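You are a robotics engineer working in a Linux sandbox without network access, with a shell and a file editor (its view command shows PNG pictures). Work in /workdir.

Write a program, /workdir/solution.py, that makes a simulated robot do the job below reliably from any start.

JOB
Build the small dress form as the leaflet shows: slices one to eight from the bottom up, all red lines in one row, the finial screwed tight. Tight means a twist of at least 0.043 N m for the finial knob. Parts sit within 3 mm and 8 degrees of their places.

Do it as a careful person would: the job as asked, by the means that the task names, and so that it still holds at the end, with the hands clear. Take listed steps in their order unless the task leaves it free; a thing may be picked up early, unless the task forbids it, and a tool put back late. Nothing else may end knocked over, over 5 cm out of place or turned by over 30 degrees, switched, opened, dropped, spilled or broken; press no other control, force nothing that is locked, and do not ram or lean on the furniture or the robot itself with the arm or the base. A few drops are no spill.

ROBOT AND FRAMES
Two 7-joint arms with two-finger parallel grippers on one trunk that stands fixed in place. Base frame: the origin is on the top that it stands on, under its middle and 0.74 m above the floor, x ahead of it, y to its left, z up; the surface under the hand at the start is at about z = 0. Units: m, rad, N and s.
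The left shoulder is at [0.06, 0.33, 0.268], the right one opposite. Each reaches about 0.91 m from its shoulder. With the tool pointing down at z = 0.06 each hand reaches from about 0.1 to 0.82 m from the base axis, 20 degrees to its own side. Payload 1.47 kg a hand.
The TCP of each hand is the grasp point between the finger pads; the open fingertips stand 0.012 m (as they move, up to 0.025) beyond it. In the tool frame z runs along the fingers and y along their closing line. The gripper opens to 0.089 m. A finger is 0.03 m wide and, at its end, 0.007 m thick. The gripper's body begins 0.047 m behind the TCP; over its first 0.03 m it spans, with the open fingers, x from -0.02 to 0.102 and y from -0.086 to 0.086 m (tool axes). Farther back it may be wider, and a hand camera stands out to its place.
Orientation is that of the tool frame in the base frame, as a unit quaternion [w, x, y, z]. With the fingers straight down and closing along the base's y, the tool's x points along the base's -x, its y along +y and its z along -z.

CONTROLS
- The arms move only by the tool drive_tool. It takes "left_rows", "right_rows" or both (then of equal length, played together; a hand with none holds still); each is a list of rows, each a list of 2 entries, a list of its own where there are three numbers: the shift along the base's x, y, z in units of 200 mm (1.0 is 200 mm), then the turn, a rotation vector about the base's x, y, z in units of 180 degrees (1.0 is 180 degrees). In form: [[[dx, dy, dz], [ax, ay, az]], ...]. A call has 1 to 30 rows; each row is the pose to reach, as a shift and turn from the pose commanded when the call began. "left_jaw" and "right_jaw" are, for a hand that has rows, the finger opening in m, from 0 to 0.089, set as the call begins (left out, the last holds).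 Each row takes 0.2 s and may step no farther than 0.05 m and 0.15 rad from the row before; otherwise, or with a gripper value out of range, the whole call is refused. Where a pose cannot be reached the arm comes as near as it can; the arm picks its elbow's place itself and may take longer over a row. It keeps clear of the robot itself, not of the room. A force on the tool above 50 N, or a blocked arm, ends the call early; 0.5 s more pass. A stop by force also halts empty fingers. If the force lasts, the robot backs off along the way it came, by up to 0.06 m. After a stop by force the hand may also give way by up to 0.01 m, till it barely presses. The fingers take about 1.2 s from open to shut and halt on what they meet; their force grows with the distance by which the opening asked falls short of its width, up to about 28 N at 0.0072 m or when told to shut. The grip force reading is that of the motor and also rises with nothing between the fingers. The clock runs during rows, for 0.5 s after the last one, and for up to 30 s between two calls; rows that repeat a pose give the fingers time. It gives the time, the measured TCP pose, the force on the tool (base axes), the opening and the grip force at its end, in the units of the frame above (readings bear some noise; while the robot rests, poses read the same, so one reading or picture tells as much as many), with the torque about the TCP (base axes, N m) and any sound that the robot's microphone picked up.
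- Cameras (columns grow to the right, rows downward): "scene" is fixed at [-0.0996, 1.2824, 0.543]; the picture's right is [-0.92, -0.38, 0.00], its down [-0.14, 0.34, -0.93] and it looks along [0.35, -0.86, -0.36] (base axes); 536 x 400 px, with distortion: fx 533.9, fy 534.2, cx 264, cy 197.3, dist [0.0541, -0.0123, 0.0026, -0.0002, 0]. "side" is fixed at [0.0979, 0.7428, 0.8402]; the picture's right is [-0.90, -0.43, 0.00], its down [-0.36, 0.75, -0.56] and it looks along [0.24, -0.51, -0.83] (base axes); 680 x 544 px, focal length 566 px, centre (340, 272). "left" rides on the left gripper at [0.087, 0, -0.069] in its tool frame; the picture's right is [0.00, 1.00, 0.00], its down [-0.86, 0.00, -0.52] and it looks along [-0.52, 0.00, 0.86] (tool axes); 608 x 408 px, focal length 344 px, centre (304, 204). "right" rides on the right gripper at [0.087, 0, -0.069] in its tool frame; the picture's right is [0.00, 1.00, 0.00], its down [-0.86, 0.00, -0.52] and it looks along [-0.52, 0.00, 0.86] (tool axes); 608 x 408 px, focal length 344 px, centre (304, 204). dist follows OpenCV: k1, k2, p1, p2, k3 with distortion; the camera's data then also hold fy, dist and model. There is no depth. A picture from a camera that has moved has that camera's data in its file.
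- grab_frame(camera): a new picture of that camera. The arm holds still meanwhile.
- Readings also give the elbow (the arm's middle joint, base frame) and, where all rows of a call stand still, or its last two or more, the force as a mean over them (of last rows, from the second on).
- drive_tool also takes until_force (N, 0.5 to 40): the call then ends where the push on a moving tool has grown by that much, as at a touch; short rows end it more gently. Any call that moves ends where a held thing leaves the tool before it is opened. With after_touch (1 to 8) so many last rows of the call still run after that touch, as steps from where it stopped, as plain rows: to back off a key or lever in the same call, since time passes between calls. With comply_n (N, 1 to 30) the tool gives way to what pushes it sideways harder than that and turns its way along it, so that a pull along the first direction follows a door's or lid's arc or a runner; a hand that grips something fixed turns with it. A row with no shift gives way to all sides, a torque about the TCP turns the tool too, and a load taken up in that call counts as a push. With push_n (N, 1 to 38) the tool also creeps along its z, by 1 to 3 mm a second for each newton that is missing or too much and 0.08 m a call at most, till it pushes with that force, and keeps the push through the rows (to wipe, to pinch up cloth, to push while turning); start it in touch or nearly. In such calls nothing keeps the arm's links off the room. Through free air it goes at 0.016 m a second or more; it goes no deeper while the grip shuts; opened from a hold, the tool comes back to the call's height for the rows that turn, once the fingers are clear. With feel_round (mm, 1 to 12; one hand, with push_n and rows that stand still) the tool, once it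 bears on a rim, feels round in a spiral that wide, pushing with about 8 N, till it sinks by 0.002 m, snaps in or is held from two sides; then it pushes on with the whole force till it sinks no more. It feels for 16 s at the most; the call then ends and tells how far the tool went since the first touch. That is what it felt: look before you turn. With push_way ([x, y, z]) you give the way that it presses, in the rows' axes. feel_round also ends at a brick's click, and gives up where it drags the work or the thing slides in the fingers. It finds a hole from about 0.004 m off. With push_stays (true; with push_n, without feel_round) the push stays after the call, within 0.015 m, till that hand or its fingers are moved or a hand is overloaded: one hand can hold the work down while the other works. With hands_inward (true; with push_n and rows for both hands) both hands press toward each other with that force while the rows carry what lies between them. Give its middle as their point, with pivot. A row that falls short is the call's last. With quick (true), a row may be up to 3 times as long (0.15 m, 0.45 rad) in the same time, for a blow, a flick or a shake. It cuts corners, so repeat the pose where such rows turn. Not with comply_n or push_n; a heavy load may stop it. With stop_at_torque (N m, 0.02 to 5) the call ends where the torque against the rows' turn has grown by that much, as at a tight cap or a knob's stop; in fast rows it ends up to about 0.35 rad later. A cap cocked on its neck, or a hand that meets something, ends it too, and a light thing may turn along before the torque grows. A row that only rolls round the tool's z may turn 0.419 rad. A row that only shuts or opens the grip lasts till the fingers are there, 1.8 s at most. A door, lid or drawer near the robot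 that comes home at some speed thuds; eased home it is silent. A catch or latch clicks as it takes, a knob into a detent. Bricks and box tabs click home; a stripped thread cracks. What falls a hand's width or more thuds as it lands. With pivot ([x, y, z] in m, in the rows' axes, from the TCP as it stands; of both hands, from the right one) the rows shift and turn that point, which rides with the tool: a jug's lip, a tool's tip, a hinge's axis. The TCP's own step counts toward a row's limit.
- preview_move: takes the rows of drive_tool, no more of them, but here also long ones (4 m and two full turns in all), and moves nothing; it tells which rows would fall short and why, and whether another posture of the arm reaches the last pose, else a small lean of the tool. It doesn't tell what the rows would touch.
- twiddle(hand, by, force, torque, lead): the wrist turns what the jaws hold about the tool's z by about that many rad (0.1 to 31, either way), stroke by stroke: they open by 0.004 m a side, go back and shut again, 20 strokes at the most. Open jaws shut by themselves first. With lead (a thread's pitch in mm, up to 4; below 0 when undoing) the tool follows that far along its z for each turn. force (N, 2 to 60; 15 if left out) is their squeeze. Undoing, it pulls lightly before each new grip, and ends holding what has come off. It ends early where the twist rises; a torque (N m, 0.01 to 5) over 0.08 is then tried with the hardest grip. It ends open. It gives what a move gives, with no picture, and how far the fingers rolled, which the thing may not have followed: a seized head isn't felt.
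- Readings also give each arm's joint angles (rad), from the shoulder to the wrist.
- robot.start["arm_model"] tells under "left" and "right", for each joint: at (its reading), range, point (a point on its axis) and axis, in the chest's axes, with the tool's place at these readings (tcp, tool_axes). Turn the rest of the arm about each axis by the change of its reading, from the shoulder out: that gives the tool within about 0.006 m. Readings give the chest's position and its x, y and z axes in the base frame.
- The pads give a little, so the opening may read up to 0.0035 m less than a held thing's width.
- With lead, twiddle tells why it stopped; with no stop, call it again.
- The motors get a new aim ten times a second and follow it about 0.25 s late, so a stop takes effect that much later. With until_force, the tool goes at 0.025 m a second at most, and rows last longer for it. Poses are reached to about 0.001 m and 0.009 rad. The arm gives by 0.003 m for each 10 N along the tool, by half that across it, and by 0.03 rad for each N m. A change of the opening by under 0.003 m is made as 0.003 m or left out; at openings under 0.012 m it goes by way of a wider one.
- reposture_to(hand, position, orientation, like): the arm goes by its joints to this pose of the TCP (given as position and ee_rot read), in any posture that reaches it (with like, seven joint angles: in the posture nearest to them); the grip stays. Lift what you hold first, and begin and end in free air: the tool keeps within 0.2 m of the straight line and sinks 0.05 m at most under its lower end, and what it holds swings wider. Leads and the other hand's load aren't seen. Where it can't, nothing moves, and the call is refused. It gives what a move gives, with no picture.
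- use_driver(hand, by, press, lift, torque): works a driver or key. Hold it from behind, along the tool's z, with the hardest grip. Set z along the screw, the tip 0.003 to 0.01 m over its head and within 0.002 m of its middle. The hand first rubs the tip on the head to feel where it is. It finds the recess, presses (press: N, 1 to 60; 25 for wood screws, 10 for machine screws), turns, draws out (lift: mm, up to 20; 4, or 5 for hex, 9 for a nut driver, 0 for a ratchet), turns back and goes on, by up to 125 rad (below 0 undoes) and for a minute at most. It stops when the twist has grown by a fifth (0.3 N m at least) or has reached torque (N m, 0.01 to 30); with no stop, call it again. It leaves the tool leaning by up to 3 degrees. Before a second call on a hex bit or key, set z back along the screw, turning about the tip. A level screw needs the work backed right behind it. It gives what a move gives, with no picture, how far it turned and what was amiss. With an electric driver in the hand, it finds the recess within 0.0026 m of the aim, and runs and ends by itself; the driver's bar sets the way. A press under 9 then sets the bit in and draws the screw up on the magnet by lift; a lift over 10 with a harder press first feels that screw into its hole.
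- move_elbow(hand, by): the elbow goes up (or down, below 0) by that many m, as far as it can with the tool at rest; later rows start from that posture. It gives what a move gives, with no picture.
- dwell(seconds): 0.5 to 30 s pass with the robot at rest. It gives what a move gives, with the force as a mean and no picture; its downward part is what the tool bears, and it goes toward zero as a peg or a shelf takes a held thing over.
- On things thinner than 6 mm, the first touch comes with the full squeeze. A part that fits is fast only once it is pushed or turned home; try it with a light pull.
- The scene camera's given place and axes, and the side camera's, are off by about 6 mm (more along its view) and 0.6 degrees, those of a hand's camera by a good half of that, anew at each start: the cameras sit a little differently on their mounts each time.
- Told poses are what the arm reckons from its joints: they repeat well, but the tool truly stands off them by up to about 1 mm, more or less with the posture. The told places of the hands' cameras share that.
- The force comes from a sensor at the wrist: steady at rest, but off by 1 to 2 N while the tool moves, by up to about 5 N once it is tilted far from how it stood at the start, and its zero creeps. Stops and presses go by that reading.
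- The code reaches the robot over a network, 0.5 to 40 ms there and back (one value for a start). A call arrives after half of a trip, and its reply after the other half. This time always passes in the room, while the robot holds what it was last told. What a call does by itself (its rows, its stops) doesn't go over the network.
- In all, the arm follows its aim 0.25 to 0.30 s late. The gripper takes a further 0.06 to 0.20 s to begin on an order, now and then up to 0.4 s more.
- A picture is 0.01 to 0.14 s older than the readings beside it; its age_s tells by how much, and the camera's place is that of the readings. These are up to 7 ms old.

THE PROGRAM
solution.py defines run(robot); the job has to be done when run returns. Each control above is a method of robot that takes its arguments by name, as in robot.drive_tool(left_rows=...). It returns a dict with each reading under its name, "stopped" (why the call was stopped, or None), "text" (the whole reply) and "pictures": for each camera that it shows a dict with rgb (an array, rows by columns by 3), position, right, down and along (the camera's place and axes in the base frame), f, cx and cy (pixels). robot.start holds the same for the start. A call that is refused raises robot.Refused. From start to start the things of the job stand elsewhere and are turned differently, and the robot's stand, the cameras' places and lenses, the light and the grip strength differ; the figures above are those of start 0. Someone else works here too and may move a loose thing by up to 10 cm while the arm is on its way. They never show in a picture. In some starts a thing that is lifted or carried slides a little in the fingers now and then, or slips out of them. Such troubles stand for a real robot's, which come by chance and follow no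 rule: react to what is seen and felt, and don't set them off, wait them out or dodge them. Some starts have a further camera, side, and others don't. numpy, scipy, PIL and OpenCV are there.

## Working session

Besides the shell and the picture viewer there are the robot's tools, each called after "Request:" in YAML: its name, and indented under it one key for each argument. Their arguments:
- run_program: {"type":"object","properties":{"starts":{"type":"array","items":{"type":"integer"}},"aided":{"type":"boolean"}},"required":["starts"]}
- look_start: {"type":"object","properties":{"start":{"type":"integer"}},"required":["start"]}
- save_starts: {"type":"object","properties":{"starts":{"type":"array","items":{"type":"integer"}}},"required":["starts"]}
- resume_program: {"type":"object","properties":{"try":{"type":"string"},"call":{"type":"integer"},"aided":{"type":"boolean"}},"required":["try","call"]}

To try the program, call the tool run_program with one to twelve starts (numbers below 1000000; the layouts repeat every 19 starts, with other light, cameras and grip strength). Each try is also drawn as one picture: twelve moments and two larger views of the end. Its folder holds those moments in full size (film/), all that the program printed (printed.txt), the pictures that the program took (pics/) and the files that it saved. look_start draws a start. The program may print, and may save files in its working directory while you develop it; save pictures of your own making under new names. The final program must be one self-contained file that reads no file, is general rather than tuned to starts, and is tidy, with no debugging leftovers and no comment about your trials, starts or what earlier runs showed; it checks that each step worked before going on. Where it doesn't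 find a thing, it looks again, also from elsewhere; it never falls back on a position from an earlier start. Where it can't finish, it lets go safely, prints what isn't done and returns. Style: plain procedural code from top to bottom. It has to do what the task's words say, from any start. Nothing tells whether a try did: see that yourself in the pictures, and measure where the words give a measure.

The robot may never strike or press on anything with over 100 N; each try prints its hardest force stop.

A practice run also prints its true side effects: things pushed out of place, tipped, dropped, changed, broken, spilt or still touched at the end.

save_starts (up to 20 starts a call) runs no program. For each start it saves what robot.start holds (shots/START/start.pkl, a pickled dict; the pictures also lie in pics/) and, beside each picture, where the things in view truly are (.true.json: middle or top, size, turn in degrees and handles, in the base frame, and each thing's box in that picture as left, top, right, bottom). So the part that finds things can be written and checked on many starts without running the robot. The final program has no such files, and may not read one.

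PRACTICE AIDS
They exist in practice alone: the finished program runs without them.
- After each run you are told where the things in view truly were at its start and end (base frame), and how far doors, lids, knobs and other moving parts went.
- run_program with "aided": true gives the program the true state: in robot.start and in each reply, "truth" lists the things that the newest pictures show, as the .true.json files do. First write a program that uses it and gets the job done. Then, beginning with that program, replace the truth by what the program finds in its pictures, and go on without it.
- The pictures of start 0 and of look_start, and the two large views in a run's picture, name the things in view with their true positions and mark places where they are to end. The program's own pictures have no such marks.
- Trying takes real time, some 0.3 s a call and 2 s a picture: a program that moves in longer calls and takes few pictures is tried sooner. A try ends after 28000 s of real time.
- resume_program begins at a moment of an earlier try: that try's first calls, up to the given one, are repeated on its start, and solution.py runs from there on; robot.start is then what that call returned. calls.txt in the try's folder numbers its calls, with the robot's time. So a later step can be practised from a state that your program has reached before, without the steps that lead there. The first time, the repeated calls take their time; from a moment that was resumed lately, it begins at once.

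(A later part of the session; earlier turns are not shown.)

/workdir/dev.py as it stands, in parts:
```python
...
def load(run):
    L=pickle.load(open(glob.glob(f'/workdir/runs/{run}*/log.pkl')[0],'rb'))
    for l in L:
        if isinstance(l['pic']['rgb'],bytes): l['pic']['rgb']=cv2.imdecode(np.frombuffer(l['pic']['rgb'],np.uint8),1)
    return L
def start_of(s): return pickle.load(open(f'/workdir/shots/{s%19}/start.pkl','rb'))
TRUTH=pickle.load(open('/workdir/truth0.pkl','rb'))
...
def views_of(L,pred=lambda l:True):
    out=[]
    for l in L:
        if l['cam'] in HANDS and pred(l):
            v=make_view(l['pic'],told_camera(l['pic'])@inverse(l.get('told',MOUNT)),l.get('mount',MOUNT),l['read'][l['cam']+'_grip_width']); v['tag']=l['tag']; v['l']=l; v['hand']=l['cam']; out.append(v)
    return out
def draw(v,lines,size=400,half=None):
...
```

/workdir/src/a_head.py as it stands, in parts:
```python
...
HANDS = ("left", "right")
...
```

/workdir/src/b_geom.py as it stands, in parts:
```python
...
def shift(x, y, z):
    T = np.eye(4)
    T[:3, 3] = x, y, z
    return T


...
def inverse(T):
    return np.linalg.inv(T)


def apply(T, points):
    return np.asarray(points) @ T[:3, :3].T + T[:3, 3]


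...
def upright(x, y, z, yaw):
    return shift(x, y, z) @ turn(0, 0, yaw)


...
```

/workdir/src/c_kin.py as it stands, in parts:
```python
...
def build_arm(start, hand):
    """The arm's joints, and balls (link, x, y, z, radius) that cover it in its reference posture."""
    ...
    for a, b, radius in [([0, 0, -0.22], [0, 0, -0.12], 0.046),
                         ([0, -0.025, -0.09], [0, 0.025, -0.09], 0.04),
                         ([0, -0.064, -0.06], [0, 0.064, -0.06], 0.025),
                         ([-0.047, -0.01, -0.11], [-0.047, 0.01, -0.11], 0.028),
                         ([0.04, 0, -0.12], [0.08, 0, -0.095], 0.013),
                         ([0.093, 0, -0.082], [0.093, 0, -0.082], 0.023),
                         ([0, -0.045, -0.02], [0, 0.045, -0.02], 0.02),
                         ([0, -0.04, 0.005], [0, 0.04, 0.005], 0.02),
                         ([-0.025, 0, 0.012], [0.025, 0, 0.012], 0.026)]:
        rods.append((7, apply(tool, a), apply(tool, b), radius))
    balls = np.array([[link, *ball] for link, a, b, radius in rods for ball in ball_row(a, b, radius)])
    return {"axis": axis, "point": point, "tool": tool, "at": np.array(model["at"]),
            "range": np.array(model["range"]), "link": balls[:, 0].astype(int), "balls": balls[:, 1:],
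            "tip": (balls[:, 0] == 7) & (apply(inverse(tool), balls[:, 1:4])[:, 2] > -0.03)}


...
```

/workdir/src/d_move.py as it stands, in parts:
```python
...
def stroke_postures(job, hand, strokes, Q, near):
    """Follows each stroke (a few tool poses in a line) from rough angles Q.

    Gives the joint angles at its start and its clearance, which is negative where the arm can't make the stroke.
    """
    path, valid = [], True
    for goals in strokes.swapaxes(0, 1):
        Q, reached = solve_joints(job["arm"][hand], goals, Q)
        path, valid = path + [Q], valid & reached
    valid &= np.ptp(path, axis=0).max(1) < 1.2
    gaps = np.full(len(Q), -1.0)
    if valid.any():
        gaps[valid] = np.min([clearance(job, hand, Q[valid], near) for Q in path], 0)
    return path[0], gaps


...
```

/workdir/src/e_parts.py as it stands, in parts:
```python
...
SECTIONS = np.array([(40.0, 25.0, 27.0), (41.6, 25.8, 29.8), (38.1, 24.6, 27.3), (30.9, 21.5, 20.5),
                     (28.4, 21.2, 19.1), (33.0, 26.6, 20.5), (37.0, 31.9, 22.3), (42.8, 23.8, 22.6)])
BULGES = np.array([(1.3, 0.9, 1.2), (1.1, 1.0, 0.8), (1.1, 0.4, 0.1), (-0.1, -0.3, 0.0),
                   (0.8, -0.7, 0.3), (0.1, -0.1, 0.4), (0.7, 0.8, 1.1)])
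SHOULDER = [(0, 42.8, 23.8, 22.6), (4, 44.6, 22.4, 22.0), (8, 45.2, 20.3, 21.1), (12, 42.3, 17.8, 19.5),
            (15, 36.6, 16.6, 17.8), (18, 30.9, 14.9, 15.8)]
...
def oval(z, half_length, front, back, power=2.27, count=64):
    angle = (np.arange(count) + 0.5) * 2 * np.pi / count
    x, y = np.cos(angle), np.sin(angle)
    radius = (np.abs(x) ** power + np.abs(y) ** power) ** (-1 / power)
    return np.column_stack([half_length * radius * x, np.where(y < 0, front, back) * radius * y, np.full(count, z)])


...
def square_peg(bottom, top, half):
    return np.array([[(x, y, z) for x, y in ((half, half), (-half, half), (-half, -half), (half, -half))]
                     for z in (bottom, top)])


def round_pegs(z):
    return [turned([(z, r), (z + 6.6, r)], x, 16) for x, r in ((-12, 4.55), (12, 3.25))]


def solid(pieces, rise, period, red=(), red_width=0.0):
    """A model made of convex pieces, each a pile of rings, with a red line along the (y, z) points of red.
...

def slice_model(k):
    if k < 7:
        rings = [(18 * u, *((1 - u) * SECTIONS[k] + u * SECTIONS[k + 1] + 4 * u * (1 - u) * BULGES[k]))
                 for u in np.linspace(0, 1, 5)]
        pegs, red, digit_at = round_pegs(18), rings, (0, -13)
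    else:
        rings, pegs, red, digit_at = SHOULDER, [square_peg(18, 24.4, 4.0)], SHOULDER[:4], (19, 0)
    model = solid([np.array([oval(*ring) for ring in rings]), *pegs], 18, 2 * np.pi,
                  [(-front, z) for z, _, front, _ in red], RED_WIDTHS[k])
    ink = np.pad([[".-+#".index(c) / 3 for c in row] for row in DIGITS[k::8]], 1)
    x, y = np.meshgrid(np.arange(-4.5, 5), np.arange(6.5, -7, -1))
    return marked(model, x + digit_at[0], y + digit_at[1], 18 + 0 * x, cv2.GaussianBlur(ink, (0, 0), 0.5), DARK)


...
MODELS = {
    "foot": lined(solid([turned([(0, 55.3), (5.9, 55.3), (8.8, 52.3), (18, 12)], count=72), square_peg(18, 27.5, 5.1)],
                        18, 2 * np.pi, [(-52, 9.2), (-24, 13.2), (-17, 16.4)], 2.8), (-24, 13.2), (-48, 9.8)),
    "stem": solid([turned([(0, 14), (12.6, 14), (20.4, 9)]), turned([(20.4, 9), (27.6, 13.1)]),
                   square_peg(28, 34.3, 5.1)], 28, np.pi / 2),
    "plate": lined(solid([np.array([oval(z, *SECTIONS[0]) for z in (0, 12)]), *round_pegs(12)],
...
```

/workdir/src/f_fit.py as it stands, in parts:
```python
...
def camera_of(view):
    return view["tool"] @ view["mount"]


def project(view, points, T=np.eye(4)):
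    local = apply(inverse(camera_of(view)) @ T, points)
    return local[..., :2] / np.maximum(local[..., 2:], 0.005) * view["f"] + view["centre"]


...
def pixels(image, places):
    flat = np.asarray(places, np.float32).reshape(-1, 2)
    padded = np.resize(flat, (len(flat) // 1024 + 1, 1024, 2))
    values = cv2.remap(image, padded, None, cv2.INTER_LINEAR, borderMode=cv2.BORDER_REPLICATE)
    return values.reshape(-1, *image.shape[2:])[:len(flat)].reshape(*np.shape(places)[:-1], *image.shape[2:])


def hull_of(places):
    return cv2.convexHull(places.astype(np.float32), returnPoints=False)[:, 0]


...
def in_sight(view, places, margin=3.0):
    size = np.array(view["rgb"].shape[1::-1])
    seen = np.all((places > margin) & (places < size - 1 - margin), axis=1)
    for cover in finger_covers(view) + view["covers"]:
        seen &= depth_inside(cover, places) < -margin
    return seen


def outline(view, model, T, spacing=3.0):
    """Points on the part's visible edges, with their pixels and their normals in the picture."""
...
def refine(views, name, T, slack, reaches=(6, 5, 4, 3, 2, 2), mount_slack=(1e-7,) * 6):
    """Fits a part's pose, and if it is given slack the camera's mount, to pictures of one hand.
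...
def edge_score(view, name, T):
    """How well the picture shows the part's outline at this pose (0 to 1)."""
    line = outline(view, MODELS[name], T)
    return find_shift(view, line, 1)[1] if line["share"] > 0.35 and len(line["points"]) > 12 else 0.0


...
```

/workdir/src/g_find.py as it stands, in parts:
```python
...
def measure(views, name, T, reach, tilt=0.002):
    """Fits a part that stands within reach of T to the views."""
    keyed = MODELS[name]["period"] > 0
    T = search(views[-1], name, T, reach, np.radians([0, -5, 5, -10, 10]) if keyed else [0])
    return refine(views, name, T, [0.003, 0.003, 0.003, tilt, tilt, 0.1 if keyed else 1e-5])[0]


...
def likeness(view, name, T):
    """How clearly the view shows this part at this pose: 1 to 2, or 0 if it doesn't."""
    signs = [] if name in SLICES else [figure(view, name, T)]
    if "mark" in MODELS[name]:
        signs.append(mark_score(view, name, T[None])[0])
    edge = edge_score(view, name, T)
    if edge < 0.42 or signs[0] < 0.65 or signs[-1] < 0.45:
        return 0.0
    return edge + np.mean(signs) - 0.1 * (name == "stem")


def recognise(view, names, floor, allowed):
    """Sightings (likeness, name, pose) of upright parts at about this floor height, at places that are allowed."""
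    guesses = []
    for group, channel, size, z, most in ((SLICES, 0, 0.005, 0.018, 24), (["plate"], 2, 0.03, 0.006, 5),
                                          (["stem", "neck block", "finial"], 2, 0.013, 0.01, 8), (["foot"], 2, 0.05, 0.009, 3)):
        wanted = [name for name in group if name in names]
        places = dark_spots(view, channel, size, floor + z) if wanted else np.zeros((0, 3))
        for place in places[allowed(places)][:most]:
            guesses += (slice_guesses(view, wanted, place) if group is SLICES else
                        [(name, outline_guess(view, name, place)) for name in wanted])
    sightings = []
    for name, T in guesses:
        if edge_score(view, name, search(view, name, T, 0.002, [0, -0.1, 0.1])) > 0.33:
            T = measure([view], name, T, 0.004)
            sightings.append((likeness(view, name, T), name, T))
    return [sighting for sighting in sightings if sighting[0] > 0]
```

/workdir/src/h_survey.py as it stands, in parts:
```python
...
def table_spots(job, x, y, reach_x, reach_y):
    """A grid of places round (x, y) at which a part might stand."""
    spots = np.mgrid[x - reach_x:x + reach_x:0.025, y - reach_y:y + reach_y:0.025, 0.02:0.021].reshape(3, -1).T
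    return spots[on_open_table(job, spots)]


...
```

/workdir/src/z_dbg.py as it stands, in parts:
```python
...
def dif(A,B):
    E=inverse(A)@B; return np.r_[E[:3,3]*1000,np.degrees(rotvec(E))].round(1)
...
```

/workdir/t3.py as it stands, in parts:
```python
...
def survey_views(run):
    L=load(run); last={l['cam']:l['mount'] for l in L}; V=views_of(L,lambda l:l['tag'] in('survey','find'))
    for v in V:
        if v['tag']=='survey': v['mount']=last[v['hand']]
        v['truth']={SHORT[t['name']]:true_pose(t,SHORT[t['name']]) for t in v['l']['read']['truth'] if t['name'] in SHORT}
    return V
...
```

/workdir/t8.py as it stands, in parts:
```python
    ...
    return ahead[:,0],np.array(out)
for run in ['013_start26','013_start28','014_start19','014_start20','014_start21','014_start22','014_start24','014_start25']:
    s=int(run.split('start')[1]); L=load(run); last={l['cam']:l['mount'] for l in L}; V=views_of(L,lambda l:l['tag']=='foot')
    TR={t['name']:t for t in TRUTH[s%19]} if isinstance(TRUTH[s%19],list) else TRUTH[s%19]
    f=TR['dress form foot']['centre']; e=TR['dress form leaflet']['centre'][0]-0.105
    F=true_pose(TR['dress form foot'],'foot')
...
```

```bash
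cd /workdir && python3 - <<'EOF'
p='src/c_kin.py'; s=open(p).read()
s=s.replace('''                         ([-0.025, 0, 0.012], [0.025, 0, 0.012], 0.026)]:''','''                         ([0, -0.025, 0.022], [0, 0.025, 0.022], 0.026),
                         ([-0.025, 0, 0.022], [0.025, 0, 0.022], 0.026)]:''')
open(p,'w').write(s)
p='src/d_move.py'; s=open(p).read()
s=s.replace("valid &= np.ptp(path, axis=0).max(1) < 1.2","valid &= np.abs(np.diff(path, axis=0)).max((0, 2), initial=0) < 1.2")
open(p,'w').write(s)
p='src/e_parts.py'; s=open(p).read()
s=s.replace('''def slice_model(k):
    if k < 7:
        rings = [(18 * u, *((1 - u) * SECTIONS[k] + u * SECTIONS[k + 1] + 4 * u * (1 - u) * BULGES[k]))
                 for u in np.linspace(0, 1, 5)]
        pegs, red, digit_at = round_pegs(18), rings, (0, -13)
    else:
        rings, pegs, red, digit_at = SHOULDER, [square_peg(18, 24.4, 4.0)], SHOULDER[:4], (19, 0)
''','''def slice_rings(k):
    if k == 7:
        return SHOULDER
    return [(18 * u, *((1 - u) * SECTIONS[k] + u * SECTIONS[k + 1] + 4 * u * (1 - u) * BULGES[k]))
            for u in np.linspace(0, 1, 5)]


def slice_model(k):
    rings = slice_rings(k)
    if k < 7:
        pegs, red, digit_at = round_pegs(18), rings, (0, -13)
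    else:
        pegs, red, digit_at = [square_peg(18, 24.4, 4.0)], rings[:4], (19, 0)
''')
s=s.replace('''                    21, 0)}
''','''                    21, 0),
    "torso": solid([np.array([oval(*ring) for ring in slice_rings(k)]) + [0, 0, 57.5 + 18 * k] for k in range(7, 1, -1)],
                   300, 2 * np.pi)}
''')
open(p,'w').write(s)
p='src/g_find.py'; s=open(p).read()
s=s.replace('''    """How clearly the view shows this part at this pose: 1 to 2, or 0 if it doesn't."""''','''    """How clearly the view shows this loose part at this pose: 1 to 2, or 0 if it doesn't."""''')
s=s.replace('''    if edge < 0.42 or signs[0] < 0.65 or signs[-1] < 0.45:
        return 0.0
''','''    if edge < 0.42 or signs[0] < 0.6 or signs[-1] < 0.45 or edge + np.mean(signs) < (1.25 if name == "stem" else 1.33):
        return 0.0
''')
s=s.replace('''    """Sightings (likeness, name, pose) of''','''    """Sightings (likeness, name, pose, view) of''')
s=s.replace('''            sightings.append((likeness(view, name, T), name, T))
''','''            sightings.append((likeness(view, name, T), name, T, view))
    view.pop("maps", None)
''')
s+='''

def roughness(view, points):
    """How steeply the picture changes at each point: small on bare wood or felt, nan where it is hidden."""
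    shade = cv2.GaussianBlur(np.log(view["rgb"] + 20), (0, 0), 1.3)
    slope = np.hypot(*(cv2.Sobel(shade, cv2.CV_32F, dx, 1 - dx, scale=1 / 8) for dx in (1, 0))).max(2)
    places = project(view, points)
    seen = in_sight(view, places.reshape(-1, 2)).reshape(places.shape[:-1])
    return np.where(seen, pixels(slope, places), np.nan)


def covered_by(view, name, T):
    """The view with what this part hides left out."""
    places = project(view, MODELS[name]["vertices"], T)
    return {**view, "covers": [places[hull_of(places)]]}
'''
open(p,'w').write(s)
EOF
cat > t11.py <<'EOF'
from t3 import *
# roughness of discs vs truth
good=[];bad=[]
for run in ['013_start28','014_start19','014_start20','014_start21','014_start22','014_start24']:
    s=int(run.split('start')[1]); V=[v for v in survey_views(run) if v['tag']=='survey']; S=start_of(s)
    TR={t['name']:t for t in TRUTH[s%19]} if isinstance(TRUTH[s%19],list) else TRUTH[s%19]
    truth={}
    for v in V: truth.update(v['truth'])
    job={'arm':{h:build_arm(S,h) for h in HANDS},'form':truth['foot'],'top':'foot','room':{'leaflet':TR['dress form leaflet']['centre'][0]-0.105,'middle':TR['dress form foot']['centre'][1]}}
    spots=table_spots(job,0.3,job['room']['middle'],0.2,0.4)*[1,1,0.2]; R=0.05
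    g=np.mgrid[-R:R:0.002,-R:R:0.002,:1].reshape(3,-1).T; disc=g[np.linalg.norm(g,axis=1)<R]
    P=np.vstack([apply(T,MODELS[n]['body']) for n,T in truth.items()]); d=cdist(spots[:,:2],P[:,:2]).min(1)
    for k,u in TR.items():
        if 'tray' in k:
            l=np.abs(apply(inverse(upright(*u['centre'][:2],0,np.radians(u['yaw']))),spots)[:,:2])-np.array(u['size'][:2])/2
            d=np.minimum(d,np.where(l.max(1)>0,np.linalg.norm(np.maximum(l,0),axis=1),-l.max(1)))
    G=[];B=[]
    for v in V:
        r=np.percentile(roughness(v,spots[:,None]+disc),99,axis=1); ok=~np.isnan(r)&(np.linalg.norm(spots-camera_of(v)[:3,3],axis=1)<0.36)
        G+=list(r[ok&(d>R+0.015)]); B+=list(r[ok&(d<R-0.008)])
    print(run,len(G),np.percentile(G,[0,25,50,75,90]).round(3).tolist(),len(B),np.percentile(B,[0,0.5,2,10]).round(3).tolist())
L=load('012'); V=views_of(L); F=pickle.load(open('st8.pkl','rb'))['form']
for v in V[:4]:
    for o in (0,0.03,-0.03):
        T=measure([v],'torso',F@shift(0,o,0),0.006); print(dif(F,T),round(float(edge_score(v,'torso',T)),2),end='; ')
    print()
EOF
python3 t11.py
```

```text
013_start28 129 [0.017, 0.022, 0.113, 0.207, 0.243] 565 [0.047, 0.064, 0.098, 0.13]
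014_start19 122 [0.005, 0.018, 0.02, 0.026, 0.159] 720 [0.048, 0.056, 0.079, 0.117]
014_start20 124 [0.015, 0.018, 0.02, 0.026, 0.139] 882 [0.046, 0.083, 0.103, 0.13]
014_start21 157 [0.015, 0.017, 0.019, 0.023, 0.154] 794 [0.026, 0.041, 0.085, 0.112]
014_start22 72 [0.016, 0.018, 0.019, 0.022, 0.172] 657 [0.041, 0.075, 0.1, 0.117]
014_start24 188 [0.013, 0.019, 0.021, 0.101, 0.152] 625 [0.067, 0.077, 0.09, 0.112]
[-67045458.    -863764.  -31203214.7         0.          0.         -0. ] 0.0; [-65859688.8 -11047197.2 -33225662.2         0.          0.        -10. ] 0.0; [-65892321.9  13570168.4 -33006701.8         0.          0.          5. ] 0.0; 
[-53948108.5   -558938.7 -52992913.          0.          0.         -5. ] 0.0; [-53104618.8 -17380801.3 -54491167.9         0.          0.         -5. ] 0.0; [-56781257.5  18354797.5 -48198877.7         0.          0.        -10. ] 0.0; 
[-53758140.3  -3532818.4 -52527595.8         0.          0.         -0. ] 0.0; [-52690157.  -17325722.3 -54373331.8         0.          0.         -0. ] 0.0; [-56245144.   17231503.8 -48301470.3         0.          0.         -5. ] 0.0; 
[-67072786.3  -1464611.6 -30948274.8         0.          0.         -0. ] 0.0; [-66208099.7 -10569040.  -32413275.4         0.          0.        -10. ] 0.0; [-66049622.   14025058.1 -32573690.2         0.          0.          5. ] 0.0; 
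```

```bash
cd /workdir && sed -i 's/                   300, 2 \* np.pi)}/                   202, 2 * np.pi)}/' src/e_parts.py && cat > t11.py <<'EOF'
from t3 import *
L=load('012'); V=views_of(L); F=pickle.load(open('st8.pkl','rb'))['form']; ims=[]
for v in V[:4]:
    for o in (0,0.005,0.03,-0.03,0.06):
        T,_=refine([v],'torso',F@shift(0,o,0),[.004,.004,.0005,.001,.001,.02],(20,8,6,5,4,3,2,2)); print(dif(F,T)[[0,1,2,5]],round(float(edge_score(v,'torso',T)),2),end='; ')
        if o==0: ims.append(draw(v,outline(v,MODELS['torso'],T)))
    print()
mos(ims,4,'v/a.png')
EOF
python3 t11.py
```

```text
[-3.5  1.3 -0.8  0.5] 0.51; [-3.5  1.4 -0.8  0.5] 0.51; [-0.6 30.4  0.1 -0.1] 0.07; [  0.1 -29.9   0.1   0.3] 0.12; [-0.2 60.1 -0.   0.3] 0.07; 
[-2.3  1.2 -0.4  0.5] 0.42; [-2.3  1.2 -0.4  0. ] 0.42; [ 0.2 30.4  0.   0. ] 0.08; [ -0.  -30.3   0.1  -0. ] 0.12; [ 0.2 59.7 -0.1  0.3] 0.15; 
[-1.2  2.9  0.4  0.5] 0.35; [-1.2  3.   0.4  0.5] 0.36; [ 0.2 29.8 -0.1 -0.2] 0.08; [ -0.4 -30.   -0.1   0.1] 0.09; [-0.2 59.9  0.  -0. ] 0.1; 
[-2.1  2.3 -0.8  0.4] 0.53; [-2.2  2.3 -0.8  0.5] 0.53; [-0.9 29.9  0.  -0.1] 0.07; [ -0.3 -30.    0.    0.1] 0.08; [-0.  59.3 -0.1 -0.5] 0.08; 
```

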